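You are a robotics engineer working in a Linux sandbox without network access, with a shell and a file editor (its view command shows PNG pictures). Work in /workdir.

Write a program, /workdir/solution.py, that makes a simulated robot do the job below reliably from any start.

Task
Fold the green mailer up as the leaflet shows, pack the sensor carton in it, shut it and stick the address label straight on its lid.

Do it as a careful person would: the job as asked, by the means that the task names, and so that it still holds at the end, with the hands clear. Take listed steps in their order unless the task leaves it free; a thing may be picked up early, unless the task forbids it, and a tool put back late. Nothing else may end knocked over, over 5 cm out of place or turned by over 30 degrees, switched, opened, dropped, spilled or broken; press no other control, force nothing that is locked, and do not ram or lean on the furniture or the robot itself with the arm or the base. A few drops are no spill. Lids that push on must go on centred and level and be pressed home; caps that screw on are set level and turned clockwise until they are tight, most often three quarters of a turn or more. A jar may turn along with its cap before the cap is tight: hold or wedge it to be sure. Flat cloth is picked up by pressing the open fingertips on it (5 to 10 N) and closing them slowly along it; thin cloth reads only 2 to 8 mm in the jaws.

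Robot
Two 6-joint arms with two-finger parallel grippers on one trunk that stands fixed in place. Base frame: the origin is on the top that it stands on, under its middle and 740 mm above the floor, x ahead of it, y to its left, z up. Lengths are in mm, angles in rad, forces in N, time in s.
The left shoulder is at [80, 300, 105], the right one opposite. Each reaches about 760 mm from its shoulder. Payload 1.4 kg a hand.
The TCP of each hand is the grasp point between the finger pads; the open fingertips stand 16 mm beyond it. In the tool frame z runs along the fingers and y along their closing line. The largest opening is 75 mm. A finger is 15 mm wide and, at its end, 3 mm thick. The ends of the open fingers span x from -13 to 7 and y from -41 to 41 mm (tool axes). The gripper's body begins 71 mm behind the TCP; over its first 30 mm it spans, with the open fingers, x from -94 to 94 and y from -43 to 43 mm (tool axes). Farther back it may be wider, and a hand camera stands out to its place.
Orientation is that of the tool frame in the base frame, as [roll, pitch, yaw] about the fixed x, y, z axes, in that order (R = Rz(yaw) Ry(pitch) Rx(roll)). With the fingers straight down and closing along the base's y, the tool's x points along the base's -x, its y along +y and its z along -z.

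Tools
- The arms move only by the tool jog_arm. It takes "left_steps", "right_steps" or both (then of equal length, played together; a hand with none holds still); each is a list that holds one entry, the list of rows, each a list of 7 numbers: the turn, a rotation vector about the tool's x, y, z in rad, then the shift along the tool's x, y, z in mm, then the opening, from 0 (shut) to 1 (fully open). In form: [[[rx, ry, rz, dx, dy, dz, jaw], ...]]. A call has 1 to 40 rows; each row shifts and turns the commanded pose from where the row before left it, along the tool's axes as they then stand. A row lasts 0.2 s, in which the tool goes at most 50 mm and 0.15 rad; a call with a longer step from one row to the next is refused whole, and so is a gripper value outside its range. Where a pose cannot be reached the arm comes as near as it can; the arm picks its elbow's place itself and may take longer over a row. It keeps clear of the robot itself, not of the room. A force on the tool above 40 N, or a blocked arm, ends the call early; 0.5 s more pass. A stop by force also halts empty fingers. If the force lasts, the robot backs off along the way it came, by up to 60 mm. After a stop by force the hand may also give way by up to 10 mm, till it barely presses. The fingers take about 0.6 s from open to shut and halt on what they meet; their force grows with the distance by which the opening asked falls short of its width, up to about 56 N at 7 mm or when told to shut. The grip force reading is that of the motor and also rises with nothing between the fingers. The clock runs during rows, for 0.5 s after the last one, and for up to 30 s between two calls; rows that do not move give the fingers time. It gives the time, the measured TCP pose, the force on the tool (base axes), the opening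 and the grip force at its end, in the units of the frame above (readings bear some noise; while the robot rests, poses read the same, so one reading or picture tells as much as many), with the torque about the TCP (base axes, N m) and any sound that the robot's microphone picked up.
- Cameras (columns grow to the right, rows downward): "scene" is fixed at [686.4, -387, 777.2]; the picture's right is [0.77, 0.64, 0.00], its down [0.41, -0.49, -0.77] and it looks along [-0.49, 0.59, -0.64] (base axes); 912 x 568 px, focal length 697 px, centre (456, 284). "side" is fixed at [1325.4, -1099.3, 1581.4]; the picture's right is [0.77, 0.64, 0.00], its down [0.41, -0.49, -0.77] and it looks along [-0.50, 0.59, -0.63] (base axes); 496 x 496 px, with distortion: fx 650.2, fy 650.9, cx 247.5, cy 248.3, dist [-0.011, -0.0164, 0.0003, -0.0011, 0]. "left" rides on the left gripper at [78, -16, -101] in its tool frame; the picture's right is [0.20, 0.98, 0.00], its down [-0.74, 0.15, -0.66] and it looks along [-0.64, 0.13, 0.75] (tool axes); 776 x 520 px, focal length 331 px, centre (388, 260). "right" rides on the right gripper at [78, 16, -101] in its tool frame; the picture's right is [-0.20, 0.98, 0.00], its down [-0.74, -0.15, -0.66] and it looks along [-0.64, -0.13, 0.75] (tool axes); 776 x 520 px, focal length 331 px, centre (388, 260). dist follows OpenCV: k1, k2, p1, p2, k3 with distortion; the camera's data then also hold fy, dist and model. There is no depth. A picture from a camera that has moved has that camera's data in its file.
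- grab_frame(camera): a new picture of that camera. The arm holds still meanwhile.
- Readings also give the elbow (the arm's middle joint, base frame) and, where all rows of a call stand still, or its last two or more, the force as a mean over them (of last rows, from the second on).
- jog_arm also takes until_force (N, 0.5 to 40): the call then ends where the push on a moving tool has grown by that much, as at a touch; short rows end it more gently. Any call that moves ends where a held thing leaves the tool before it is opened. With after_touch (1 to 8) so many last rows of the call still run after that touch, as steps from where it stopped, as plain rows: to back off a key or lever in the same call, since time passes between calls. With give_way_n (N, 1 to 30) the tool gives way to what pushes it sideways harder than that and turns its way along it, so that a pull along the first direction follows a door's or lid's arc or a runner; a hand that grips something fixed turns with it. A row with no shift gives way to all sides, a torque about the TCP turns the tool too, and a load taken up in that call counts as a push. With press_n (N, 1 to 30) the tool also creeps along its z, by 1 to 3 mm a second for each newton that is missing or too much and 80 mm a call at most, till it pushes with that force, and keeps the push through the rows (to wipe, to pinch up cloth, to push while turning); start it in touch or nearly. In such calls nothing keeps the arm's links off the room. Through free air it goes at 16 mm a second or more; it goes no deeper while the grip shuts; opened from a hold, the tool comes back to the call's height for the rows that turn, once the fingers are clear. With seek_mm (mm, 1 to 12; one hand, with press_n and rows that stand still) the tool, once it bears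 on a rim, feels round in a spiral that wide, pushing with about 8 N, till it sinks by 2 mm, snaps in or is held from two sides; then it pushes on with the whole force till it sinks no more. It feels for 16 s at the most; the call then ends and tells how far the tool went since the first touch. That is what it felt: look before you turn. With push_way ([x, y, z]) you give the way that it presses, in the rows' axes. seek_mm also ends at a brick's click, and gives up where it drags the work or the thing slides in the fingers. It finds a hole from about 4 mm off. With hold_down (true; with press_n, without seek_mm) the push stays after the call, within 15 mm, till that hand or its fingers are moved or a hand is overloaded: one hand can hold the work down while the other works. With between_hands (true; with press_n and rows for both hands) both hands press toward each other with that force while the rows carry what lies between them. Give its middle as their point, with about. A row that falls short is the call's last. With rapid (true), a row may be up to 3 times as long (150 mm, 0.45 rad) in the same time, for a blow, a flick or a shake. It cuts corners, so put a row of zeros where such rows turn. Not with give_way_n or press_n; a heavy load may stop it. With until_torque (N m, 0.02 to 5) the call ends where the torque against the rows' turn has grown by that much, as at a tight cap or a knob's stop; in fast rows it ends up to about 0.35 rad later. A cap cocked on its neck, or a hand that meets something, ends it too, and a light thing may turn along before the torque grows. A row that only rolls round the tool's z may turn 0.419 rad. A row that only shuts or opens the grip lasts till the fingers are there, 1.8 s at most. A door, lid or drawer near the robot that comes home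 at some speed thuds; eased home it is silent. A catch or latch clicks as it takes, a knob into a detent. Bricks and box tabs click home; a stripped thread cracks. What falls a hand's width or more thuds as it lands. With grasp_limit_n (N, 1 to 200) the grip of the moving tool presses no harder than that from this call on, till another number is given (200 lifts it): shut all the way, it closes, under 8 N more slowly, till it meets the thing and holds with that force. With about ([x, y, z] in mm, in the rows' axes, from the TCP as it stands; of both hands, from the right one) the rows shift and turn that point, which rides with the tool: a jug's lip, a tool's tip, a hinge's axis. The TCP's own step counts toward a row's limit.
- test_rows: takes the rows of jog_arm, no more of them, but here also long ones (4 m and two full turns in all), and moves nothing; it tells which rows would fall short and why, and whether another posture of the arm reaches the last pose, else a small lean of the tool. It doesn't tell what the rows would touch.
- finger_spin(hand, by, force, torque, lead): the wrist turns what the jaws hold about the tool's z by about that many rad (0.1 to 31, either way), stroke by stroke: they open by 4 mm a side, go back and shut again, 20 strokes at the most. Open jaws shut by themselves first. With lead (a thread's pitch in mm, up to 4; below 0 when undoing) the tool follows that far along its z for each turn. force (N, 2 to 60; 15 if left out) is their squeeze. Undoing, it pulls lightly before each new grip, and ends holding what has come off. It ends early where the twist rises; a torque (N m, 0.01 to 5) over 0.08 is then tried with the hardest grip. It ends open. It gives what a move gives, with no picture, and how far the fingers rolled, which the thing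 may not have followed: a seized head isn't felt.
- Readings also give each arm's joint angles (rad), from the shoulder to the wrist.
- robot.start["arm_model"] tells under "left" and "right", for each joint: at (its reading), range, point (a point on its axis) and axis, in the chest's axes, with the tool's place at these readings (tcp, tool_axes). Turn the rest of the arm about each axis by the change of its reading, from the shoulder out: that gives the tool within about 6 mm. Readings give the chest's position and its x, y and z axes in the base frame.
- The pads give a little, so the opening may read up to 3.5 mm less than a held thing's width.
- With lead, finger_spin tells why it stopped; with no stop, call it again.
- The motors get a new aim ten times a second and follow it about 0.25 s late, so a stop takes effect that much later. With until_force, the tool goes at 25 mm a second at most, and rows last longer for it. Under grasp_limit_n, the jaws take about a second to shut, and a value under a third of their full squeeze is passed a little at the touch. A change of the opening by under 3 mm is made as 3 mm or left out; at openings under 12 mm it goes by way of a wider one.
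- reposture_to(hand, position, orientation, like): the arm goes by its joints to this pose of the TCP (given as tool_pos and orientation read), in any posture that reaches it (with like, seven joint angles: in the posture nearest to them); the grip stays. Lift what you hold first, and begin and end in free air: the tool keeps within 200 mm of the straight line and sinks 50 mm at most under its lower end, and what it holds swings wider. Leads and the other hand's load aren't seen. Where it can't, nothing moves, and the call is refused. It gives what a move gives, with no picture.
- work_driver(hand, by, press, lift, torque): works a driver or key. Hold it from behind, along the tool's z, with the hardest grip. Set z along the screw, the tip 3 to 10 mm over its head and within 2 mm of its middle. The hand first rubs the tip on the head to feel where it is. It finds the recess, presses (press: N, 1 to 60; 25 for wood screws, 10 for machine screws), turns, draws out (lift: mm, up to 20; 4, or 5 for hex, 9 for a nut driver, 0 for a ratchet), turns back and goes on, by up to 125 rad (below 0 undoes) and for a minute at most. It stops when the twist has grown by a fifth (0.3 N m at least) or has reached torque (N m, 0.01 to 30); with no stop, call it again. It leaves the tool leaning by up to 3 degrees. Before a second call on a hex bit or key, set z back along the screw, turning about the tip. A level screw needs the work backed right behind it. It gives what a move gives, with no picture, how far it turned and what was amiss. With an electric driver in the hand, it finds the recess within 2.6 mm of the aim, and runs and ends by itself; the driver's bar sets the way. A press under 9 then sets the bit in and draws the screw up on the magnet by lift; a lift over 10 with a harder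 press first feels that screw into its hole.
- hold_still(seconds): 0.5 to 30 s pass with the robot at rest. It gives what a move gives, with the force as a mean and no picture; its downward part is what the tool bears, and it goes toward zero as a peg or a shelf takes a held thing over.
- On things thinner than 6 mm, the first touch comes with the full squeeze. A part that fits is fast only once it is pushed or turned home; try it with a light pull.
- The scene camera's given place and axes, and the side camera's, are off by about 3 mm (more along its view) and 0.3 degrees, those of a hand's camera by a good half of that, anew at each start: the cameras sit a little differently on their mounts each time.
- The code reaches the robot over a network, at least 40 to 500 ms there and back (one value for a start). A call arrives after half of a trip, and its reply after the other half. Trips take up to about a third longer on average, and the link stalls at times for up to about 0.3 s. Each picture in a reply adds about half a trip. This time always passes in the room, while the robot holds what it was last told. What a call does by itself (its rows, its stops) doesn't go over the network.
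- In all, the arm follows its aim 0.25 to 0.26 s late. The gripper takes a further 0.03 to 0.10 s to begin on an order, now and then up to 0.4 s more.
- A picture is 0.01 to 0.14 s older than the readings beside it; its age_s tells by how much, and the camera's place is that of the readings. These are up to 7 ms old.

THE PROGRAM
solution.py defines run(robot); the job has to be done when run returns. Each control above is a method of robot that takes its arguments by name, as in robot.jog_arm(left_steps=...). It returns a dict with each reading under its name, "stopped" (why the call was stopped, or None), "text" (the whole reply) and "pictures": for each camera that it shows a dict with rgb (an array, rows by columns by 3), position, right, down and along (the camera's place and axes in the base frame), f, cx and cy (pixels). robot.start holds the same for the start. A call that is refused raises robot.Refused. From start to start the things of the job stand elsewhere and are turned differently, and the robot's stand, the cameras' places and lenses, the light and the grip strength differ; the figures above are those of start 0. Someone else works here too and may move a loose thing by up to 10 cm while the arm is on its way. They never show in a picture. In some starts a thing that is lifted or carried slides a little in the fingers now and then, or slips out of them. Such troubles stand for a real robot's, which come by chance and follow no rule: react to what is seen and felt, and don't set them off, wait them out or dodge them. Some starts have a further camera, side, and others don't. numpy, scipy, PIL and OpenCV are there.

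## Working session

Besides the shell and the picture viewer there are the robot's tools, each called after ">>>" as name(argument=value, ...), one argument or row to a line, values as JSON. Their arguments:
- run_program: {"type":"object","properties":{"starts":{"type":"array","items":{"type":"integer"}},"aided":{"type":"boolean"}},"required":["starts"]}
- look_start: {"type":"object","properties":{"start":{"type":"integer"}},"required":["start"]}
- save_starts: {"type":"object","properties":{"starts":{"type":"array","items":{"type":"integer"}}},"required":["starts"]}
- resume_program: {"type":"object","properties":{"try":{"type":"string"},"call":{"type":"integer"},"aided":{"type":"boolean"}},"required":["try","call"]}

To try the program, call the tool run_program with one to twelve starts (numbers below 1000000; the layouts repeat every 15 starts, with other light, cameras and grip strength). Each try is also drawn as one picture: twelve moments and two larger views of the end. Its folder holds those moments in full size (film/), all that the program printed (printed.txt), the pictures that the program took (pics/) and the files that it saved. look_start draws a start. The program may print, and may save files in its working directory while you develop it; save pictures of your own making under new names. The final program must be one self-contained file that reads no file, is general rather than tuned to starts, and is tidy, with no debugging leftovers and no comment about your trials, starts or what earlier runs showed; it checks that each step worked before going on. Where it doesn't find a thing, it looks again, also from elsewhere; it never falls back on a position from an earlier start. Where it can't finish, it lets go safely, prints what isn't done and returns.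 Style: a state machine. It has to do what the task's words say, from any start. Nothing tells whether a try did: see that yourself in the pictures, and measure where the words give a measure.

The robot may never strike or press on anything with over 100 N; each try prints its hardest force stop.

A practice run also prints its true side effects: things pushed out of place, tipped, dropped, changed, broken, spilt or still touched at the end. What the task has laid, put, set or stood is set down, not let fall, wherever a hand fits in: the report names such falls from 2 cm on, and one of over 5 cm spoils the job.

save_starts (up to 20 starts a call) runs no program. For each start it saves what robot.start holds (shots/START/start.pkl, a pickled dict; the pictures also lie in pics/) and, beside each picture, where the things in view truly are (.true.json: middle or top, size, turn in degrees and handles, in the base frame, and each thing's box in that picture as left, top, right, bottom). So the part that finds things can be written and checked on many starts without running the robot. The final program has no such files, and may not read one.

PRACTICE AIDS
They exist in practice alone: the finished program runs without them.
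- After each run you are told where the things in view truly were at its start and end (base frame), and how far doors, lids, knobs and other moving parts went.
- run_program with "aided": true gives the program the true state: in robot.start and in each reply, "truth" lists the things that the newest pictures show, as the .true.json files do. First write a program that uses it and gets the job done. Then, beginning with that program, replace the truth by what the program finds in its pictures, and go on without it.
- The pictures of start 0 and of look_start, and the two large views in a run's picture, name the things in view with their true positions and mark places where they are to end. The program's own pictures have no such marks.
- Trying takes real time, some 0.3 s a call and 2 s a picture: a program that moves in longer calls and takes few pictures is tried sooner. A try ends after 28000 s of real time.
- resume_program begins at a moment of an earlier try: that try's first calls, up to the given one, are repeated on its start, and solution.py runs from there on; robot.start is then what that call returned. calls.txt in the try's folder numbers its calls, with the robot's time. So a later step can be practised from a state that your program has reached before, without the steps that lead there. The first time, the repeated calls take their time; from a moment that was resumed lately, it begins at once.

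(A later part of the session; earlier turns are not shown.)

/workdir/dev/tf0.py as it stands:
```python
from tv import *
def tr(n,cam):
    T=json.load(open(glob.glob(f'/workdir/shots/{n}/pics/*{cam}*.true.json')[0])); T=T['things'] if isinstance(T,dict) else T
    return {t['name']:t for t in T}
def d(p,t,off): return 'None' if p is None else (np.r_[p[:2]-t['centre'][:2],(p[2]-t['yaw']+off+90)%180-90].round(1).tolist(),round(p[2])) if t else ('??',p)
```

```bash
cd /workdir; sed -n 290,570p src/d_fold.py
```

```text
        self.trim(hand, self.grip_step("front", grip, stages[end]), np.eye(3)[:2], 1)
        self.trace("dragged %d of %d" % (end, len(way) - 1), hand)
        self.move(hand, list(leaving(grip, end)))
        self.expect({"front": settled}, 6, 8, way[end])
        self.look(hand)

    def station(self, y):
        """A place of the mailer at the table's edge, its front toward the robot."""
        return vec(max(self.table_edge - 62, min(300, self.table_edge - 45)), y, -180)

    def release(self):
        if self.holding:
            super().release()
            self.expect({"front": 83}, 4, 4)

    def take(self, hand, place):
        """Grip the front wall, bring the mailer to a place and hold it down there."""
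        self.release()
        rest, side = self.tracker.angle("front"), 1 if hand == RIGHT else -1
        start = self.tracker["base"].copy()
        stages = [self.posed({"front": 89}, start + (place - start) * t) for t in np.linspace(0, 1, 5)]

        def steps_of(grip):
            return [*self.scoop_steps("front", grip, rest),
                    *(self.grip_step("front", grip, frames) for frames in stages[::2])]

        options = [(lean + v / 2, hand, (((HALF_DEPTH + WALL - 17, side * v), side * lean, -side),))
                   for lean, v in product((30, 37, 44), (38, 46))]
        _, (grip,) = self.approach("take the mailer", steps_of, options)
        self.scoop(hand, "front", grip, rest)
        self.move(hand, [self.grip_step("front", grip, frames, force=-Z) for frames in stages], 16)
        self.trim(hand, self.grip_step("front", grip, stages[-1]), np.eye(3)[:2], 1)
        self.hold_down(hand, 16, 24)
        self.expect({"front": 89}, 3, 6, place)
        self.trace("holds", hand)
        self.look()

    def carry_to(self, place):
        """Slide the mailer to a place with the hand that holds it, and let go."""
        for hand in HANDS:
            self.park(hand)
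        (hand, (unloaded, gap)), before = self.holding.popitem(), self.tracker.base()
        self.expect(shift=5, place=place)
        self.play({hand: [(unloaded, 0), (self.tracker.base() @ inv(before) @ unloaded, 0)]}, 12)
        self.draw_off(hand, gap, 45)
        self.look(hand)

    def fold_front(self, top):
        rest = self.tracker.angle("front")
        settled = max(rest, KEEPS * top)

        def sweep(grip, angles):
            return [self.grip_step("front", grip, self.posed({"front": angle}), force=-4 * Z) for angle in angles]

        def steps_of(grip, steep):
            yield from self.scoop_steps("front", grip, steep)
            yield from sweep(grip, (100, top))

        options = [(-extra / 8, hand, (grip, rest + extra))
                   for extra, hand, grip in product((0, 12, 24), HANDS, self.front_grips(28))]
        hand, (grip, steep) = self.approach("fold the front wall", steps_of, options)
        self.scoop(hand, "front", grip, steep)
        self.move(hand, sweep(grip, np.linspace(steep, top, 8)[1:]))
        self.trace("over", hand)
        self.wait(9)
        self.move(hand, sweep(grip, np.linspace(top, settled, 6)[1:]))
        self.expect({"front": settled}, 4, 6)
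        self.let_go(hand, "front", grip)
        self.look(hand)

    # The back wall is folded by a wing of the lid: up to plumb while the other hand holds the base,
    # then over it while the hand itself pushes the crease onto the table.

    def back_step(self, wing, grip, back, bend, push=0.0, moment=0.0):
        """`push` (N) is downward, `moment` (N mm) is the one that the back wall's crease resists with."""
        frames = self.posed({"back": back, "lid": -LID_BACK * min(1, back / 60), wing: bend})
        forward = (moment / WALL + push * cos(back)) / max(sin(back), 0.5)
        step = self.grip_step(wing, grip, frames, force=forward * frames["base"][:3, 0] - push * Z)
        step.point = apply(inv(step.pose), apply(frames["lid"], (-115, wing[1] * 30, 0)))
        step.touch += ["lid"]
        return step

    def wing_grips(self, hand, leans):
        side = WINGS[hand][1]
        return [((-180, side * 103), side * lean, flip) for lean, flip in product(leans, SIDES)]

    def raise_back(self, hand, top):
        rest, wing = self.tracker.angle("back"), WINGS[hand]

        def raising(grip, bend, last, count):
            return [self.back_step(wing, grip, rest + (top - rest) * t, bend + (last - bend) * t)
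                    for t in np.linspace(0, 1, count)]

        def steps_of(grip, bend, last):
            return [*self.scoop_steps(wing, grip, bend), *raising(grip, bend, last, 4),
                    self.back_step(wing, grip, KEEPS * top, last)]

        options = [(-(bend + last) / 4, hand, (grip, bend, last)) for grip, bend, last
                   in product(self.wing_grips(hand, (-30, -15, 0, 15, 30)), (15, 25, 35, 45), (0, 15, 30))
                   if last <= bend]
        _, (grip, bend, last) = self.approach("raise the back wall", steps_of, options)
        self.scoop(hand, wing, grip, bend)
        self.move(hand, raising(grip, bend, last, 10)[1:])
        self.trace("up", hand)
        self.wait(6)
        self.move(hand, [self.back_step(wing, grip, back, last) for back in np.linspace(top, KEEPS * top, 5)[1:]])
        self.expect({"back": KEEPS * top, "lid": 0, wing: last}, 6, 3)
        self.let_go(hand, wing, grip)
        self.expect({wing: max(0, 0.5 * bend - 8)}, 6, 1)
        self.look(hand)

    def fold_back(self, hand, top):
        """Stand the back wall plumb, after bending it on to `top` if that is more."""
        rest, wing, plumb = self.tracker.angle("back"), WINGS[hand], 85

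        def steps_of(grip, bend, last):
            steps = [*self.scoop_steps(wing, grip, bend), self.back_step(wing, grip, plumb, bend),
                     self.back_step(wing, grip, top, last)]
            steps[-1].beside = Step(PARKING[opposite(hand)]) if top > 100 else None
            return steps

        def swing(start, end, push, moments):
            self.move(hand, [self.back_step(wing, grip, back, np.interp(back, (plumb, 150), (bend, last)), push, moment)
                             for back, moment in zip(np.linspace(start, end, 7), np.linspace(*moments, 7))][1:])

        options = [(-(bend - last) / 4, hand, (grip, bend + self.tracker.angle(wing), last)) for grip, bend, last
                   in product(self.wing_grips(hand, (-60, -45, -30, -15, 15, 30, 45, 60)), (0, 12, 24), (0, -12))]
        _, (grip, bend, last) = self.approach("fold the back wall", steps_of, options)
        self.scoop(hand, wing, grip, bend)
        swing(rest, plumb, 0, (80, 180))
        self.trace("plumb", hand)
        if top > 100:
            self.move(hand, [self.back_step(wing, grip, plumb, bend, 12, 180)])
            self.expect({"back": plumb, "lid": -LID_BACK, wing: bend}, 6, 2)
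            self.release()
            self.park(opposite(hand))
            self.trace("alone", hand)
            swing(plumb, top, 12, (200, 330))
            self.trace("over", hand)
            self.wait(8)
            swing(top, 92, 10, (250, 40))
        self.move(hand, [self.back_step(wing, grip, 92, 0, 0, 80)])
        self.trim(hand, self.back_step(wing, grip, 92, 0))
        self.trace("returned", hand)
        self.expect({"back": 85, "lid": 0, wing: 0}, 6, 6)
        self.let_go(hand, wing, grip)
        self.look(hand)

    # An ear is swept round by the shut fingers.

    def touching(self, name, spot, R, frames):
        """The pose at which the shut fingers just touch the outside of a panel, their tip by `spot`."""
        pose = placed(apply(frames[name], (*spot, 0)), R, TIP)
        fingers = np.vstack([part.cloud for part in self.arms[LEFT].hand_parts(0)[:2]])
        local = apply(inv(frames[name]) @ pose, fingers)
        depth = local[PANELS[name].depth_inside(local[:, :2]) > -2, 2].max()
        return frame(-frames[name][:3, 2] * depth) @ pose

    def ear_steps(self, name, top, aims, height, count=5):
        """`aims` are the fingers' heading (from straight inward to the back), pitch and roll at EAR_STAGES."""
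        panel, rest = PANELS[name], self.tracker.angle(name)
        side, spot = name[1], (np.sign(panel.corners[0, 0]) * (HALF_DEPTH + height), name[1] * 127)
        steps = []
        for angle in [rest - 25, *np.linspace(rest, top, count)]:
            heading, pitch, roll = (np.interp(angle, EAR_STAGES, values) for values in aims)
            R = self.tracker.base()[:3, :3] @ aimed(-side * (90 + heading), pitch, side * roll)
            frames = self.posed({name: angle})
            push = max(0, panel.stiffness * min(angle - rest, 0.42 * angle + 7) / 38)
            steps.append(Step(self.touching(name, spot, R, frames), force=push * frames[name][:3, 2],
                              frames=self.posed({name: max(angle, rest)}), touch=[name]))
        pose = steps[0].pose
        return [Step(frame(-pose[:3, 2] * 35) @ pose)] + steps

    def fold_ear(self, name, top):
        hand, rest = WORKER[name[1]], self.tracker.angle(name)
        if name[0] == "back ear":
            aims = [(vec(10, 35, 60, 78, 82, 92) + turn, vec(45, 38, 43, 44, 42, 36) + tilt,
                     vec(-60, -85, -120, -145, -158, -180) + roll)
                    for turn, tilt, roll in product((0, -10, -20), (0, -5, 6), (0, -12, 12))]
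        else:
            aims = [np.outer(aim, np.ones(6)) for aim in product((10, -5, -20), (35, 50, 65), (0, 90, -90, 180))]
        options = [(-height / 2, hand, (top, aim, height)) for aim, height in product(aims, (14, 20, 26))]
        hand, details = self.approach("fold an ear", partial(self.ear_steps, name), options)
        steps = self.ear_steps(name, *details, 12)
        self.move(hand, steps, 12)
        self.trace("swept", hand)
        self.trim(hand, steps[-1])
        self.trace("trimmed", hand)
        self.wait(7)
        self.expect({name: max(rest, 0.57 * top)}, 6, 2)
        self.tracker.loosen(name[0][:-4], 7 if name[0] == "back ear" else 1)
        self.correction[hand][:] = 0
        self.move(hand, self.ear_steps(name, *details)[::-1], 15)
        self.look(hand)

    # A side flap lies flat. Tipping the mailer onto it by the front wall starts its crease.

    def tipped(self, side, angle):
        base = self.tracker.base() @ turn_about(vec(0, side * HALF_WIDTH, 0), X, -side * angle)
        angles = {name: self.tracker.angle(name) for name in CREASES}
        return panel_frames(base, {**angles, "front": 88, ("outer", side): max(angle, angles["outer", side])})

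    def tip_over(self, side, top):
        self.release()
        rest = self.tracker.angle("front")

        def tipping(grip, angles):
            for angle in angles:
                frames = self.tipped(side, angle)
                step = self.grip_step("front", grip, frames, force=-5 * Z * min(1, angle / 15))
                step.point = apply(inv(step.pose), apply(frames["outer", side], (50, side * 135, 0)))
                yield step

        def steps_of(grip):
            return [*self.scoop_steps("front", grip, rest), *tipping(grip, (0, top / 2, top))]

        options = [(side * grip[0][1] / 8, hand, (grip,)) for hand, grip in product(HANDS, self.front_grips(26))]
        hand, (grip,) = self.approach("tip the mailer", steps_of, options)
        self.scoop(hand, "front", grip, rest)
        self.move(hand, list(tipping(grip, np.linspace(0, top, 7))))
        self.trace("tipped", hand)
        self.wait(5)
        self.move(hand, list(tipping(grip, np.linspace(top, 0, 7))))
        self.trace("down", hand)
        self.expect({"front": 85, ("outer", side): 0.5 * top}, 7, 8)
        self.let_go(hand, "front", grip)
        self.look(hand)

    # The side is rolled up by the open hand: the upper fingertip leads the inner wall up, over and down
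    # into the mailer, the lower one comes to bear on the outer wall, and shutting clicks the tabs home.

    def roll_step(self, side, hold, outer, curl, reach, pitch, gap, push):
        """The upper fingertip is on the inner wall, `reach` from its crease, and pushes it with `push` N."""
        along, first, last, flip = hold
        lean = np.interp(outer + curl, (45, 125), (first, last))
        frames = self.posed({("outer", side): outer, ("top", side): curl, ("inner", side): curl, "lid": -LID_BACK})
        fingers = vec(0, -side * cos(pitch), -sin(pitch)) * cos(lean) - X * sin(lean)
        closing = flip * vec(0, -side * sin(pitch), cos(pitch))
        R = self.tracker.base()[:3, :3] @ np.array([cross(closing, fingers), closing, fingers]).T
        upper = TIP + flip * Y * (gap / 2 + np.interp(curl, (20, 60), (3, 0)))
        wall = frames["inner", side]
        pose = placed(apply(wall, (along, side * (153 + reach), -7 * sin(lean))), R, upper)
        touch = [(name, side) for name in ("outer", "top", "inner")]
        return Step(pose, gap, push * wall[:3, 2], upper, frames=frames, touch=touch)

    def roll_steps(self, side, hold, low):
        rest = self.tracker.angle(("outer", side))
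        stages = [(rest, 0, 42, low, 14, 0), (max(rest, 45), 3, 40, low, 20, 1.5), (68, 8, 38, low, 45, 2),
                  (90, 14, 37, low + 4, 66, 3), (90, 30, 36, 48, 66, 4), (90, 45, 36, 58, 56, 4),
                  (90, 60, 34, 70, 42, 3), (90, 72, 33, 82, 30, 1.5), (90, 82, 34, 90, 26, 0)]
        steps = [self.roll_step(side, hold, *stage) for stage in stages]
        under = frame(-9 * Z) @ steps[0].pose
        away = frame(self.tracker.base()[:3, 1] * side * 34) @ under
        return [Step(away, 14), Step(under, 14, touch=steps[0].touch)] + steps

    def roll_side(self, side):
        hand = WORKER[side]
        options = [(-abs(last - first) / 8 - low / 6, hand, ((along, first, last, flip), low))
                   for (along, last), first, flip, low
                   in product(((27, 13), (22, 20), (17, 28)), (-10, 0, 10, 20), SIDES, (25, 35, 45))]
        hand, details = self.approach("roll up a side", partial(self.roll_steps, side), options)
        steps = self.roll_steps(side, *details)
        self.move(hand, steps, 8)
        self.trim(hand, steps[-1])
        self.trace("rolled", hand)
        self.set_gap(hand, 0, grasp_limit_n=200)
        self.trace("shut", hand)
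        clicks, unloaded = self.readings["text"].count("click"), self.aim[hand]
        self.set_gap(hand, 0, grasp_limit_n=16)
        for _ in range(5):
            if clicks < 2 and apply(self.pose(hand), TIP)[2] > 7:
                self.bear(hand, -8 * Z)
                self.trace("down", hand)
                clicks += self.readings["text"].count("click")
        self.play({hand: [(frame((self.pose(hand) - unloaded)[2, 3] * Z) @ unloaded, 0)]}, 8)
        self.draw_off(hand, 24, 75)
        self.expect({(name, side): angle for name, angle in (LOCKED if clicks else SPRUNG).items()}, 3, 3)
        if clicks:
            self.tracker.fixed |= {(name, side) for name in LOCKED}
        self.look(hand)
```

```bash
cd /workdir; cat src/e_pack.py src/f_label.py
```

```text
from d_fold import *


# ---------------------------------------------------------------- packing and shutting

STOP = 27     # degrees: the lid, when a half-bent wing stands on its side wall
FOLDED = 150  # degrees: the tuck flap, pinched onto the lid
LEAN = 45     # degrees between the fingers and the wing that they lead down


class Packer(Folder):
    """Ways to pack the carton and to shut the lid over it."""

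    def note_carton(self, place):
        self.carton = level(place)
        self.things["carton"] = apply(self.carton, block(CARTON_CORNERS[0], CARTON_CORNERS[-1]))

    def carton_steps(self, lean, flip, turn, tilt, shift, slip=0.0):
        """The carton goes in tilted, so that the hand keeps off the open lid."""
        hold = placed((0, 0, 19), attitude(vec(sin(lean), 0, -cos(lean)), flip * X), TIP)
        goal = self.tracker.base() @ frame((shift, 0, CARD + CARTON[1] / 2 * sin(tilt)), rot(Y, tilt) @ rot(Z, turn))
        start, end = self.carton @ hold, goal @ frame(-slip * X) @ hold
        lifted, over = frame(78 * Z) @ start, frame(goal[:3, 2] * 74) @ end
        touch = ["carton", "base"]
        return [Step(frame(55 * Z) @ start, 75), Step(start, 75, touch=touch),
                *(Step(blend(lifted, over, t), CARTON[1], touch=touch) for t in np.linspace(0, 1, 6)),
                Step(end, CARTON[1] + 5, frames=self.posed({"lid": -14}), touch=touch)]

    def carry(self, hand, steps, pace):
        self.move(hand, [Step(step.pose) for step in steps], pace)
        if not 47 < self.gap(hand) < 62:
            raise Failed("the carton is not in the fingers")

    def pack(self):
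        options = [(-abs(lean) / 10 - abs(tilt - 9) / 2, hand, (lean, flip, turn, tilt, shift))
                   for hand, lean, flip, turn, tilt, shift
                   in product(HANDS, (0, 15, -15), SIDES, (90, -90), (5, 8, 11), (-8, -4, 0, 4))]
        hand, details = self.approach("pack the carton", self.carton_steps, options)
        place, sure = find_carton(self.views[0])
        if not sure or np.abs(apply(level(place), CARTON_CORNERS) - apply(self.carton, CARTON_CORNERS)).max() > 25:
            raise Failed("the carton is not where it was")
        self.note_carton(place)
        steps = self.carton_steps(*details)
        self.move(hand, steps[:1])
        self.trim(hand, steps[0])
        self.move(hand, steps[1:2], 12)
        self.set_gap(hand, 0, grasp_limit_n=30)
        self.trace("gripped", hand)
        del self.things["carton"]
        try:
            self.carry(hand, steps[2:-1], 20)
            held = self.pose(hand) @ inv(steps[1].pose) @ self.carton
            self.look(hand, covering=[apply(held, CARTON_CORNERS * 1.2)])
            slip, sure = fit_carton(self.views[0], lambda n: held @ frame((n[0], 0, n[1] / 2), rot(Y, n[2] / 2)),
                                    [np.zeros(3)])
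            self.trace("over", hand, (slip, sure))
            *_, over, down = self.carton_steps(*details, slip[0] * sure)
            self.carry(hand, [over], 10)
            self.trim(hand, over)
            self.carry(hand, [down], 10)
            self.trace("down", hand)
            if self.pose(hand)[2, 3] > down.pose[2, 3] + 22:
                raise Failed("the carton caught on a wall")
        except Failed:
            if self.gap(hand) > 20:
                self.move(hand, [Step(step.pose) for step in steps[-2:0:-1]])
                self.draw_off(hand, 75, 55)
            raise
        self.draw_off(hand, CARTON[1] + 6, 70)
        self.riders["carton"] = apply(level(vec(0, 0, 90), CARD), CARTON_CORNERS)
        self.expect(shift=4)
        self.look(hand)

    # The flaps of the lid spring back too far to enter by themselves. The first hand bends its wing far over,
    # so that it stays nearly square. The second leans the lid on its own half-bent wing while the first folds
    # the tuck flap onto the lid; then it bends that wing square, and both lead the lid down.

    def wing_step(self, hand, lean, folds, place=None, gap=0.0, back=0.0, push=0.0):
        wing, frames = WINGS[hand], self.posed(folds, place)
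        step = self.grip_step(wing, ((-192, wing[1] * 110), wing[1] * lean, wing[1]), frames, gap, force=-push * Z)
        step.pose = step.pose @ frame(-back * Z)
        step.point = apply(inv(step.pose), apply(frames["lid"], (-188, wing[1] * 77, 0)))
        return step

    def wing_phases(self, first, turn):
        """Runs of steps for both hands, each with the seconds to wait after it.

        The mailer is swung aside by `turn` while the first wing is bent farthest.
        """
        second, side, start = opposite(first), WINGS[first][1], self.tracker["base"].copy()
        rests, goal = [self.tracker.angle(WINGS[hand]) for hand in (first, second)], self.station(-25 * side)

        def stage(angles, moved=1.0, swung=0.0, gaps=(0, 0), back=0.0, lean=25):
            folds = {"lid": 0, "tuck": -8, WINGS[first]: angles[0], WINGS[second]: angles[1]}
            place = start + (goal - start) * moved + side * swung * turn * Z
            return paired({first: self.wing_step(first, 26, folds, place, gaps[0], back),
                           second: self.wing_step(second, lean, folds, place, gaps[1], back)})

        over = ((30, 0.2, 0), (60, 0.5, 0.1), (86, 0.8, 0.4), (112, 1, 0.7), (130, 1, 0.9), (144, 1, 1))
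        return [([stage(rests, 0, 0, (24, 24), 40), stage(rests, 0, 0, (24, 24))], 0),
                ([stage(rests, 0)], 0),
                ([stage((max(angle, rests[0]), 0), moved, swung) for angle, moved, swung in over], 6),
                ([stage((115, 0), 1, 0.7), stage((95, 0), 1, 0.3), stage((84, 0))], 0),
                ([stage((84, 0), gaps=(0, 16), lean=lean) for lean in (25, 25, 25, LEAN)], 0),
                ([stage((84, 0), lean=LEAN)], 0),
                ([stage((84, angle), lean=LEAN) for angle in (25, 50, 70, 86)], 3),
                ([stage((84, angle), lean=LEAN) for angle in (66, 48)], 0)]

    def together(self, stages, pace, **options):
        if not self.play({hand: self.aims(hand, [stage[hand] for stage in stages]) for hand in HANDS}, pace, **options):
            raise Failed("the hands were stopped at the lid")
        self.trace("together", LEFT)
        self.trace("", RIGHT)
        if any(stages[-1][hand].gap == 0 and not 1 < self.gap(hand) < 6 for hand in HANDS):
            raise Failed("a wing is not in the fingers")

    def crease_wings(self, first):
        """Ends with the second hand still gripping its wing."""
        def stages_of(turn):
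            return [stage for stages, _ in self.wing_phases(first, turn) for stage in stages]

        _, details = self.choose("crease the wings", stages_of, [(-turn / 5, None, (turn,)) for turn in (22, 28, 34)])
        self.trace("wings", None, details)
        for hand in HANDS:
            self.arrive(hand, [stages_of(*details)[0][hand]])
        for stages, seconds in self.wing_phases(first, *details):
            self.together(stages, 12, grasp_limit_n=GRIP)
            if seconds:
                self.wait(seconds)
        self.draw_off(first, 20, 45)
        self.expect({"lid": 0, "tuck": 0, WINGS[first]: 82, WINGS[opposite(first)]: 48}, 5, 5,
                    self.station(-25 * WINGS[first][1]))

    def lean_lid(self, hand):
        self.move(hand, [self.wing_step(hand, LEAN, {"lid": lid, WINGS[hand]: 47}, push=8)
                         for lid in (0, 10, 20, STOP + 2)], 8)
        self.trace("leans", hand)
        self.expect({"lid": STOP}, 3, 4)
        self.holding[hand] = self.aim[hand], 20
        self.look(opposite(hand))

    def straddle(self, aim, folds, reach, gap, push=0.0, down=0.0, tilt=None):
        """One fingertip is on the tuck flap, `reach` from its crease, and pushes it; the other is over the lid."""
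        side, across, lean, flip = aim
        frames, slope = self.posed(folds), folds["lid"] + folds["tuck"]
        tilt = max(0, slope - folds["tuck"] / 2 - 92) if tilt is None else tilt
        R = self.tracker.base()[:3, :3] @ rot(Y, tilt)
        along, closing = R @ vec(0, -side * sin(lean), -cos(lean)), R @ (flip * X)
        front = TIP + flip * Y * (gap / 2 + np.interp(slope - tilt, (60, 120), (3, 0)))
        point = apply(frames["tuck"], (-225 - reach, side * across, 0)) + R @ Z * 6 * sin(lean)
        return Step(placed(point, np.array([cross(closing, along), closing, along]).T, front), gap,
                    push * frames["tuck"][:3, 2] - down * Z, front, frames=frames, touch=["lid", "tuck"])

    def pushing_tuck(self, aim, angle, push=0.0):
        return self.straddle(aim, {"lid": self.tracker.angle("lid"), "tuck": angle},
                             np.interp(angle, (0, 90), (41, 37)), np.interp(angle, (70, 105), (56, 50)), push)

    def pinching_tuck(self, aim, folds, down):
        return self.straddle(aim, folds, 35, 70 * cos(folds["tuck"] / 2) + 4, down=down)

    def tuck_steps(self, *aim):
        rest, lid = self.tracker.angle("tuck"), self.tracker.angle("lid")
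        steps = [self.pushing_tuck(aim, angle) for angle in (rest - 30, *np.linspace(rest, 105, 4))]
        steps[0].frames = self.posed()
        return steps + [self.pinching_tuck(aim, {"lid": lid, "tuck": angle}, 2) for angle in (125, FOLDED)]

    def fold_tuck(self, hand):
        """The fingertip follows the flap round, pushing the harder the less it gives; then the fingers pinch it."""
        side = WINGS[hand][1]
        options = [(lean + across, hand, (side, across, lean, side)) for across, lean in product((25, 32), (43, 47))]
        _, aim = self.approach("fold the tuck flap", self.tuck_steps, options)
        steps = self.tuck_steps(*aim)
        self.trim(hand, steps[0])
        crease = frame((225, 0, -CARD / 2)) @ inv(self.posed()["lid"])
        angle, push = self.tracker.angle("tuck"), 2.0
        for _ in range(24):
            step = self.pushing_tuck(aim, angle + 12, push)
            self.move(hand, [step], 8, grasp_limit_n=GRIP)
            along, _, out = apply(crease @ self.pose(hand), step.point)
            gained = np.degrees(np.arctan2(out, -along)) + 5 - angle
            angle += max(0, gained)
            push = np.clip(push + (11 - gained) / 8, 1, 12)
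            self.trace("tuck %.0f r %.0f f %.1f" % (angle, np.hypot(along, out), push), hand)
            if angle > 102:
                break
        else:
            raise Failed("the tuck flap did not give")
        steps[-2].force = step.force / 2
        self.move(hand, steps[-2:], 8)
        self.trace("pinched", hand)
        self.expect({"tuck": FOLDED}, 6, 2)
        return aim

    def lowering_stages(self, first, aim):
        second = opposite(first)

        def stage(lid, wing, down, push=0.0, gap=0.0, back=0.0):
            folds = {"lid": lid, "tuck": FOLDED, WINGS[second]: wing}
            return paired({first: self.pinching_tuck(aim, folds, down),
                           second: self.wing_step(second, LEAN, folds, None, gap, back, push)})

        return [stage(STOP, 47, 2, 2), stage(STOP, 62, 2, 1), stage(STOP, 78, 2, 1), stage(STOP, 93, 2, 1), stage(29, 93, 3, 1),
                stage(31, 91, 5, 2), stage(37, 90, 5, 2), *(stage(37, 90, 5, 0, 16, back) for back in (0, 0, 0, 50))]

    def shutting_steps(self, aim):
        """The pinch is eased as the lid sinks, which lets the flap out behind the front wall."""
        steps = [self.pinching_tuck(aim, {"lid": lid, "tuck": tuck}, 4)
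                 for lid, tuck in ((48, FOLDED), (58, 145), (66, 135), (71, 124), (72, 108))]
        return steps + [Step(steps[-1].pose @ frame(-back * Z), 50, frames=steps[-1].frames) for back in (0, 60)]

    def shut_lid(self, first, aim):
        stages = self.lowering_stages(first, aim)
        del self.holding[opposite(first)]
        self.together(stages[:7], 8)
        self.together(stages[7:], 10)
        steps = self.shutting_steps(aim)
        self.move(first, steps[:-2], 6)
        self.trace("shut", first)
        self.move(first, steps[-2:], 8)
        self.trace("off", first)
        self.riders.clear()
        self.expect({"lid": 70, "tuck": 100, **{wing: 87 for wing in WINGS.values()}}, 5, 5)
        self.look(*HANDS)

    def closing_steps(self, heading, pitch, roll):
        R, lid = self.tracker.base()[:3, :3] @ aimed(180 + heading, pitch, roll), self.tracker.angle("lid")
        steps = []
        for angle, push in [(lid - 15, 0), *((angle, 6) for angle in np.linspace(lid, 92, 4))]:
            frames = self.posed({"lid": angle, "tuck": 90})
            steps.append(Step(self.touching("lid", (-205, 0), R, frames), force=-push * Z,
                              frames=self.posed({"lid": max(angle, lid)}), touch=["lid", "tuck"]))
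        return steps

    def press_lid(self):
        options = [(pitch / 10 - heading / 10, hand, (WINGS[hand][1] * heading, pitch, WINGS[hand][1] * roll))
                   for hand, heading, pitch, roll in product(HANDS, (0, 30), (85, 70, 55), (180, 135, -135))]
        hand, details = self.approach("press the lid home", self.closing_steps, options)
        steps = self.closing_steps(*details)
        self.move(hand, steps, 6)
        self.trace("down", hand)
        self.bear(hand, -10 * Z)
        self.trace("pressed", hand)
        self.wait(8)
        self.move(hand, [Step(frame(35 * Z) @ steps[-1].pose)], 8)
        self.trace("off", hand)
        self.expect({"lid": 88, "tuck": 92}, 3, 3)
        self.look(hand)
from e_pack import *


# ---------------------------------------------------------------- the label

JUTS = 27   # mm of the label that are clear of the feeder
PINCH = 14  # mm from its end at which the fingertips take it
SAG = 5     # degrees by which it hangs from them
ON_LID = frame((1, 20, 60))


class Labeller(Packer):
    """Ways to take the label from its feeder and to stick it on the lid."""

    def note_label(self, place):
        self.label = level(place, LABEL_HEIGHT)
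        self.things["feeder"] = apply(self.label, block(*FEEDER))

    def pinching_label(self, label, lean, free, bend, rise, gap=0.0, back=0.0):
        """`free` mm of the label, up to the fingertips, rise from its plane; the fingers slope by `bend`."""
        along = vec(-cos(lean), sin(lean), 0)
        R = rot(Y, -bend) @ np.array([cross(Z, along), Z, along]).T
        point = (LABEL[0] / 2 - PINCH - free) * X + free * vec(cos(rise), 0, sin(rise))
        return Step(label @ placed(point, R, TIP - Y * gap / 2 + back * Z), gap, touch=["lid"])

    def peeling_steps(self, lean, bend):
        """The lower finger bends the jutting end up, so that the hand can come from above."""
        slope = vec(cos(bend), 0, sin(bend))

        def under(rise, gap, slack=0.0, back=0.0):
            step = self.pinching_label(self.label, lean, 0, bend, 0, gap, back)
            end = (JUTS - 3) * vec(cos(rise) - 1, 0, sin(rise)) + PINCH * (X - slope) + slack * cross(Y, slope)
            step.pose = frame(self.label[:3, :3] @ end) @ step.pose
            return step

        return [under(0, 58, 9, 50), under(0, 58, 9), under(0, 48), under(bend / 3, 30), under(0.7 * bend, 16),
                under(0.7 * bend, 0),
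                *(self.pinching_label(self.label, lean, free, bend, bend) for free in (40, 80, 130))]

    def laying_steps(self, lean, amiss=np.zeros(3), bend=40):
        """The free end goes down first. `amiss` is how far the label sits from where the hand means it to be."""
        goal = self.tracker.base() @ ON_LID @ inv(level(amiss))
        steps = [self.pinching_label(frame(height * Z) @ goal, lean, free, bend, rise) for height, free, rise
                 in ((80, 80, bend), (22, 80, bend), (0, 80, bend), (0, 78, 0.7 * bend), (0, 70, 0.45 * bend),
                     (0, 42, 0.42 * bend))]
        return steps + [self.pinching_label(goal, lean, 42, bend, 0.42 * bend, 14, back) for back in (0, 45)]

    def peel(self):
        """Take the label; gives the fingers' lean to it."""
        options = [(-abs(lean - 30) / 5 - abs(bend - 60) / 5, LEFT, (lean, bend))
                   for lean, bend in product((20, 30, 40), (50, 60, 70))]
        _, (lean, bend) = self.choose(
            "take the label", lambda lean, bend: self.peeling_steps(lean, bend) + self.laying_steps(lean), options)
        steps = self.peeling_steps(lean, bend)
        self.travel(LEFT, steps[0].pose, steps[0].gap)
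        self.trim(LEFT, steps[0])
        self.move(LEFT, steps[1:2], 10)
        self.trim(LEFT, steps[1])
        self.trace("under", LEFT, (lean, bend))
        self.move(LEFT, steps[2:5], 4)
        self.move(LEFT, steps[5:6], 4, grasp_limit_n=30)
        self.move(LEFT, steps[6:], 8)
        self.trace("peeled", LEFT)
        return lean

    def dab(self, aim, spot, height, push=0.0):
        goal = self.tracker.base() @ ON_LID
        point = apply(goal, (*spot, height + 3 * cos(aim[1])))
        return Step(placed(point, goal[:3, :3] @ aimed(*aim), TIP), 0, -push * Z, touch=["lid"])

    def dabs(self, aim, spot, push):
        return [self.dab(aim, spot, *load) for load in ((9, 0), (-2, 2), (-2, 2), (0, push), (0, push), (0, 2), (9, 0))]

    def label_amiss(self, lean):
        """By what shift and turn the held label misses its place, as the right hand sees it; None if it isn't held."""
        held = self.pose(LEFT) @ inv(self.pinching_label(np.eye(4), lean, 0, 0, 0).pose)
        held = held @ turn_about((LABEL[0] / 2 - PINCH) * X, Y, SAG)
        self.look(RIGHT, covering=[apply(held, cuboid((-57, 47), (-40, 40), (-6, 6)))])
        goal, view = self.tracker.base() @ ON_LID, self.views[0]
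        self.tracker.hide_robot(view)
        seen, sure = fit_label(view, lambda n: goal @ level(n) @ inv(goal) @ held, np.zeros(3), 70)
        self.trace("label", LEFT, (seen, sure))
        return seen if sure else None

    def lay(self, lean):
        """The left hand rolls the label onto the lid; the right one pins it there while the left lets go."""
        steps = self.laying_steps(lean)
        self.park(RIGHT)
        self.travel(LEFT, steps[0].pose)
        self.move(LEFT, steps[1:2])
        self.trim(LEFT, steps[1])

        def pinning(*aim):
            watching, pressing = self.dab(aim, (-30, 30), 70), self.dab(aim, (-12, 6), 0)
            watching.beside, pressing.beside = steps[1], steps[5]
            return [watching, pressing]

        options = [(-abs(heading + 60) / 10, RIGHT, (heading, pitch, roll))
                   for heading, pitch, roll in product((-45, -60, -75), (50, 60), (-135, -115, -155))]
        _, aim = self.choose("pin the label", pinning, options)
        self.travel(RIGHT, pinning(*aim)[0].pose)
        amiss = self.label_amiss(lean)
        if amiss is None:
            raise Failed("the label is not in the fingers")
        steps = self.laying_steps(lean, amiss)
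        self.move(LEFT, steps[1:2], 6)
        self.trim(LEFT, steps[1])
        self.move(LEFT, steps[2:6], 4)
        self.trace("laid", LEFT)
        self.move(RIGHT, [self.dab(aim, (-12, 6), 30)])
        self.trim(RIGHT, self.dab(aim, (-12, 6), 30))
        self.move(RIGHT, self.dabs(aim, (-12, 6), 10)[:4], 8)
        self.move(LEFT, steps[6:7] * 3 + steps[7:], 4)
        self.trace("let go", LEFT)
        self.move(RIGHT, [self.dab(aim, (-12, 6), 0), self.dab(aim, (-12, 6), 40)], 8)
        self.riders["label"] = apply(ON_LID, cuboid((-50, 50), (-36, 36), (0, 4)))

    def rub_down(self):
        """Press the label on, spot by spot from its middle outward."""
        spots = list(product((0, -20, 20, -39, 39), (0, -21, 21)))
        options = [(pitch / 5, hand, (180 + WINGS[hand][1] * heading, pitch, WINGS[hand][1] * roll))
                   for hand, heading, pitch, roll in product(HANDS, (0, 30), (85, 70), (180, 135, -135))]
        hand, aim = self.approach("press the label on", lambda *aim: [
            self.dab(aim, (0, 0), 45), *(self.dab(aim, spot, 0) for spot in spots[::4])], options)
        self.trim(hand, self.dab(aim, (0, 0), 45))
        self.move(hand, [step for spot in spots for step in self.dabs(aim, spot, 7)] + [self.dab(aim, (0, 0), 60)], 12)
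        self.trace("rubbed", hand)
        self.expect(shift=3)
        self.look(hand)
```

```bash
cd /workdir/dev; cat t54.py; cat ed.py; cat mont.py; cat h.py | head -80; ls ../shots ../runs | head -100 | tr '\n' ' '
```

```text
from dj import *
import mont
from tf0 import d
def views(run,idx=None):
    L=mont.load(run); K=checkpoints(mont.folder(run).split('/')[-1]); k=K[max(K)]; t=k['d']['tracker']
    for i,l in enumerate(L):
        if idx is None or i in idx:
            v=View(l['cam'],l['pic'],l['r']); t.prepare(v); yield i,v,{q['name']:q for q in l['truth']},t
if __name__=='__main__':
  for run in sys.argv[1:]:
    for i,v,T,t in views(run,range(14)):
        c,sc=find_carton(v); l,sl=find_label(v); print(run,i,v.camera[0],sc and 'CARTON',d(c,T.get('sensor carton'),0),sl and 'LABEL',sl and d(l,T.get('address label'),90))
"""edit helpers"""
class F:
    def __init__(s,n): s.n='/workdir/src/'+n; s.s=open(s.n).read()
    def __enter__(s): return s
    def __exit__(s,t,*a):
        if t is None: open(s.n,'w').write(s.s)
    def sub(s,a,b):
        assert s.s.count(a)==1,(s.s.count(a),a); s.s=s.s.replace(a,b)
    def all(s,a,b):
        assert a in s.s,a; s.s=s.s.replace(a,b)
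    def cut(s,a,b,new=''):
        i=s.s.index(a); j=s.s.index(b,i+1) if b else len(s.s); s.s=s.s[:i]+new+s.s[j:]
import sys,pickle,cv2,numpy as np,glob
def mont(ims,cols,w,out,tags=None):
    T=[]
    for i,im in enumerate(ims):
        h=int(w*520/776); s=min(w/im.shape[1],h/im.shape[0]); t=np.zeros((h,w,3),np.uint8)
        r=cv2.resize(im,None,fx=s,fy=s,interpolation=cv2.INTER_AREA if s<1 else cv2.INTER_CUBIC); t[:r.shape[0],:r.shape[1]]=r[:h,:w]
        cv2.putText(t,str(tags[i] if tags else i),(4,16),0,.55,(0,255,255),1,cv2.LINE_AA); T.append(t)
    while len(T)%cols: T.append(T[0]*0)
    cv2.imwrite(out,np.vstack([np.hstack(T[i:i+cols]) for i in range(0,len(T),cols)]))
def last(k=-1): return sorted(glob.glob('/workdir/runs/*'))[k]
class Pic(dict):
    def __missing__(s,k): return cv2.imread(s['file'])[...,::-1].copy()
def folder(d): return d if d.startswith('/') else glob.glob('/workdir/runs/'+(d.replace('_','_start') if '_' in d and 'start' not in d else d+'*'))[0]
def load(d=None):
    d=folder(d or last()); L=pickle.load(open(d+'/log.pkl','rb'))
    if L and 'rgb' not in L[0]['pic']:
        F=sorted(glob.glob(d+'/pics/*.png'),key=lambda f:int(f.split('/')[-1].split('_')[0]))[-len(L):]
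        for l,f in zip(L,F): assert l['cam'] in f.split('/')[-1]; l['pic']=Pic(l['pic'],file=f)
    return L
if __name__=='__main__':
    a=sys.argv[1:]; L=load(a[0] if a and a[0]!='-' else None)
    cols=int(a[1]) if len(a)>1 else 3; w=int(a[2]) if len(a)>2 else 500
    idx=eval(a[3]) if len(a)>3 else range(len(L))
    mont([np.ascontiguousarray(L[i]['pic']['rgb'][...,::-1]) for i in idx],cols,w,'/workdir/v/m.png',[f"{i} {L[i]['tag']}" for i in idx])
"""development harness: logging proxy, checkpoints, truth"""
import sys,os,pickle,glob,json,time
sys.path.insert(0,'/workdir/src')
from c_motion import *
np.set_printoptions(precision=1,suppress=True,linewidth=200)
TN={'front wall':'front','back wall':'back','lid':'lid','tuck flap':'tuck'}
for s_,w in ((1,'right'),(-1,'left')):
    TN.update({w+' front ear':('front ear',s_),w+' back ear':('back ear',s_),w+' outer wall':('outer',s_),w+' wall top':('top',s_),w+' inner wall':('inner',s_),w+' lid wing':('wing',s_)})
def ab(n): return n[:2].upper() if isinstance(n,str) else ''.join(w[0] for w in n[0].split())+'+-'[n[1]<0]
class Proxy:
    def __init__(s,robot,model=None,calls=0):
        s.robot=robot; s.start=dict(robot.start); s.calls=calls; s.log=[]; s.truth={}; s.Refused=getattr(robot,'Refused',Exception); s.r=s.start; s.dry=getattr(robot,'dry',False) is True; s.tag=''
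        if model: s.start['arm_model']=model
        s.note(s.start)
    def note(s,r):
        for t in r.get('truth') or []: s.truth[t['name'].replace('green mailer','').strip()]=t
    def __getattr__(s,n):
        def f(**a):
            r=getattr(s.robot,n)(**a); s.calls+=1; s.note(r)
            if n=='grab_frame': s.log.append(dict(tag=s.tag,cam=a['camera'],pic=r['pictures'][a['camera']],r={k:v for k,v in s.r.items() if k not in('pictures','text')},truth=list(s.truth.values()),call=s.calls))
            elif n!='test_rows':
                s.r=r; x=[l for l in r['text'].split('\n') if l and not l.startswith(('t:','left_','right_','chest','left joints','right joints'))]
                if x or r['stopped']: print('  TEXT',s.calls,r['stopped'],[l[:160] for l in x if l!=r['stopped']])
            return r
        return f
    def save(s):
        if not s.dry: pickle.dump(s.log,open('log.pkl','wb'))
    def angles(s): return {TN[n]:t['now'] for n,t in s.truth.items() if n in TN}
    def base(s): t=s.truth['']; return vec(t['centre'][0],t['centre'][1],(t['yaw']-90+180)%360-180)
    def done(s,n):
        A=s.angles(); ok=lambda k:A.get(('outer',k),0)>88 and A.get(('top',k),0)+A.get(('inner',k),0)>176
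        return (ok(1) and ok(-1)) if n in('front','back') else not isinstance(n,str) and n[0]!='wing' and ok(n[1])
    def ang(s,*tag):
        print(*tag,' '.join(f"{ab(n)}={a:.0f}" for n,a in s.angles().items() if abs(a)>1.5 and not s.done(n)),'|',s.base(),s.truth['']['tilt'],'c%d'%s.calls,flush=True)
def adopt(c):
    """put the truth into the tracker"""
    p=c.robot; t=c.tracker
    if p.dry and getattr(c,'adopted',0): return
    c.adopted=1; b=p.base(); d=b-t['base']; d[2]=(d[2]+180)%360-180
    if abs(d[2])>90: b[2]+=180; d[2]=(d[2]+360)%360-180
    if np.abs(d).max()>1.5: t.reset('base',b,[1,1,.6])
    for n,a in p.angles().items(): t.reset(n,a,1 if abs(a)>1 else .2)
def see(c,*cams,tag=''):
    c.robot.tag=tag
    for cam in cams:
        v=c.view(cam)
        if not c.robot.dry: m=sum(c.tracker.update(v,3).values()); c.robot.log[-1]['tracker']=(c.tracker.x.copy(),c.tracker.P.copy()); print('  see',cam[0],m,end='')
    print()
def checkpoint(c,name):
    p=c.robot
    if p.dry: return
    d={k:v for k,v in c.__dict__.items() if k not in('robot','readings','arms','tracker')}
    pickle.dump(dict(d=d,x=c.tracker.x,P=c.tracker.P,calls=p.calls,model=p.start['arm_model'],truth=p.truth,r={k:v for k,v in c.readings.items() if k!='pictures'}),open(f'ck_{name}.pkl','wb')); print('CHECKPOINT',name,p.calls)
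def begin(robot,ck=None,start=None,calls=0,cls=None):
    cls=cls or Cell
    if ck:
        k=pickle.load(open(glob.glob('/workdir/runs/%s*/ck_%s.pkl'%ck)[0],'rb'))
        if getattr(robot,'dry',0) is True: robot.load(k['r'],k['model'],k['d']['aim'])
        p=Proxy(robot,k['model'],k['calls']); p.truth={**k['truth'],**({} if p.dry else p.truth)}; p.start={**k['r'],**p.start}; p.r=p.start
        c=cls(p); c.__dict__.update(k['d']); c.tracker.x,c.tracker.P=k['x'],k['P']; return c,p
    p=Proxy(robot,pickle.load(open(f'/workdir/shots/{start%15}/start.pkl','rb'))['arm_model'] if start is not None else None,calls); return cls(p),p
def show(c,h,tag='',pt=TIP):
    T=inv(c.tracker.base())@c.pose(h); print(' ',tag,h[0],apply(T,pt),'z',T[:3,2].round(2).tolist(),'F',vec(*c.readings[h+'_contact_force']),'gap',c.gap(h),'grip',c.readings[h+'_gripper_force'])
../runs: 002_start0 003_start12 004_start7 005_start7 006_start10 007_start8 008_start10 008_start14 009_start8 010_start8 011_start8 012_start8 013_start8 014_start8 015_start8 016_start8 017_start8 018_start8 019_start8 020_start8 021_start1 021_start8 022_start1 022_start8 023_start1 023_start2 024_start1 025_start1 026_start1 027_start1 028_start1 029_start1 030_start1 031_start1 032_start1 033_start1 034_start1 035_start1 036_start1 037_start1 038_start1 039_start1 040_start1 041_start1 042_start1 043_start1 044_start1 045_start1 046_start1 047_start1 048_start1 049_start1 050_start1 051_start1 052_start1 053_start1 054_start1 055_start0 055_start2 055_start6  ../shots: 0 1 10 11 12 13 14 2 3 4 5 6 7 8 9 
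```

```bash
cd /workdir/dev; cat tf0.py; python3 t54.py 055_0 055_2 055_6; python3 mont.py 055_2 3 500 "[0,9,10,11,12,13]"
```

```text
from tv import *
def tr(n,cam):
    T=json.load(open(glob.glob(f'/workdir/shots/{n}/pics/*{cam}*.true.json')[0])); T=T['things'] if isinstance(T,dict) else T
    return {t['name']:t for t in T}
def d(p,t,off): return 'None' if p is None else (np.r_[p[:2]-t['centre'][:2],(p[2]-t['yaw']+off+90)%180-90].round(1).tolist(),round(p[2])) if t else ('??',p)
055_0 0 s False ([-2.7, -3.3, -3.0], 86) False False
055_0 1 r CARTON ([2.4, -3.1, -0.5], 88) False False
055_0 2 r CARTON ([3.0, -2.4, -1.0], 88) False False
055_0 3 r False ([3.4, -3.3, -1.0], 88) False False
055_0 4 r False ([75.0, 120.0, -89.0], 0) False False
055_0 5 l False ([75.0, 120.0, -89.0], 0) False False
055_0 6 l False ([75.0, 120.0, -89.0], 0) False False
055_0 7 r False ([75.0, 120.0, -89.0], 0) False False
055_0 8 l False ([75.0, 120.0, -89.0], 0) False False
055_0 9 r False ([75.0, 120.0, -89.0], 0) False False
055_0 10 l False ([75.0, 120.0, -89.0], 0) False False
055_0 11 r False ([75.0, 120.0, -89.0], 0) False False
055_0 12 l False ([75.0, 120.0, -89.0], 0) False False
055_0 13 l False ([75.0, 120.0, -89.0], 0) False False
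055_2 0 s CARTON ([-7.6, -6.8, 0.0], 90) LABEL ([-5.2, -2.8, -0.8], -1)
055_2 1 r CARTON ([-1.9, -6.3, 0.5], 90) False False
055_2 2 r False ([-3.3, -6.4, 0.0], 90) False False
055_2 3 r False ([-5.0, -3.6, 0.0], 90) False False
055_2 4 l False ([109.0, 84.0, -90.0], 0) False False
055_2 5 r False ([-10.1, 0.9, 0.0], 90) False False
055_2 6 l False ([109.0, 84.0, -90.0], 0) False False
055_2 7 r False ([109.0, 84.0, -90.0], 0) False False
055_2 8 l False ([109.0, 84.0, -90.0], 0) False False
055_2 9 r False ([109.0, 84.0, -90.0], 0) False False
055_2 10 l False ([109.0, 84.0, -90.0], 0) LABEL ([4.8, -19.2, 1.2], 1)
055_2 11 r False ([109.0, 84.0, -90.0], 0) False False
055_2 12 l False ([109.0, 84.0, -90.0], 0) LABEL ([5.2, -21.2, -1.8], 178)
055_2 13 s CARTON ([-8.4, -6.7, 1.5], 92) LABEL ([-5.2, -2.8, -0.8], -1)
055_6 0 s CARTON ([4.2, 0.7, 1.0], 92) False False
055_6 1 r CARTON ([1.9, 1.0, 0.5], 92) False False
055_6 2 r CARTON ([2.8, -0.2, 0.5], 92) False False
055_6 3 r CARTON ([3.1, 1.6, 1.0], 92) False False
055_6 4 r False ([-25.2, -32.3, -89.5], 2) False False
055_6 5 l False ([62.0, 123.0, 89.0], 0) False False
055_6 6 l False ([62.0, 123.0, 89.0], 0) False False
055_6 7 r False ([62.0, 123.0, 89.0], 0) False False
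055_6 8 l False ([62.0, 123.0, 89.0], 0) False False
055_6 9 r False ([62.0, 123.0, 89.0], 0) False False
055_6 10 l False ([62.0, 123.0, 89.0], 0) False False
055_6 11 r False ([62.0, 123.0, 89.0], 0) False False
055_6 12 l False ([62.0, 123.0, 89.0], 0) False False
055_6 13 l False ([62.0, 123.0, 89.0], 0) False False
```

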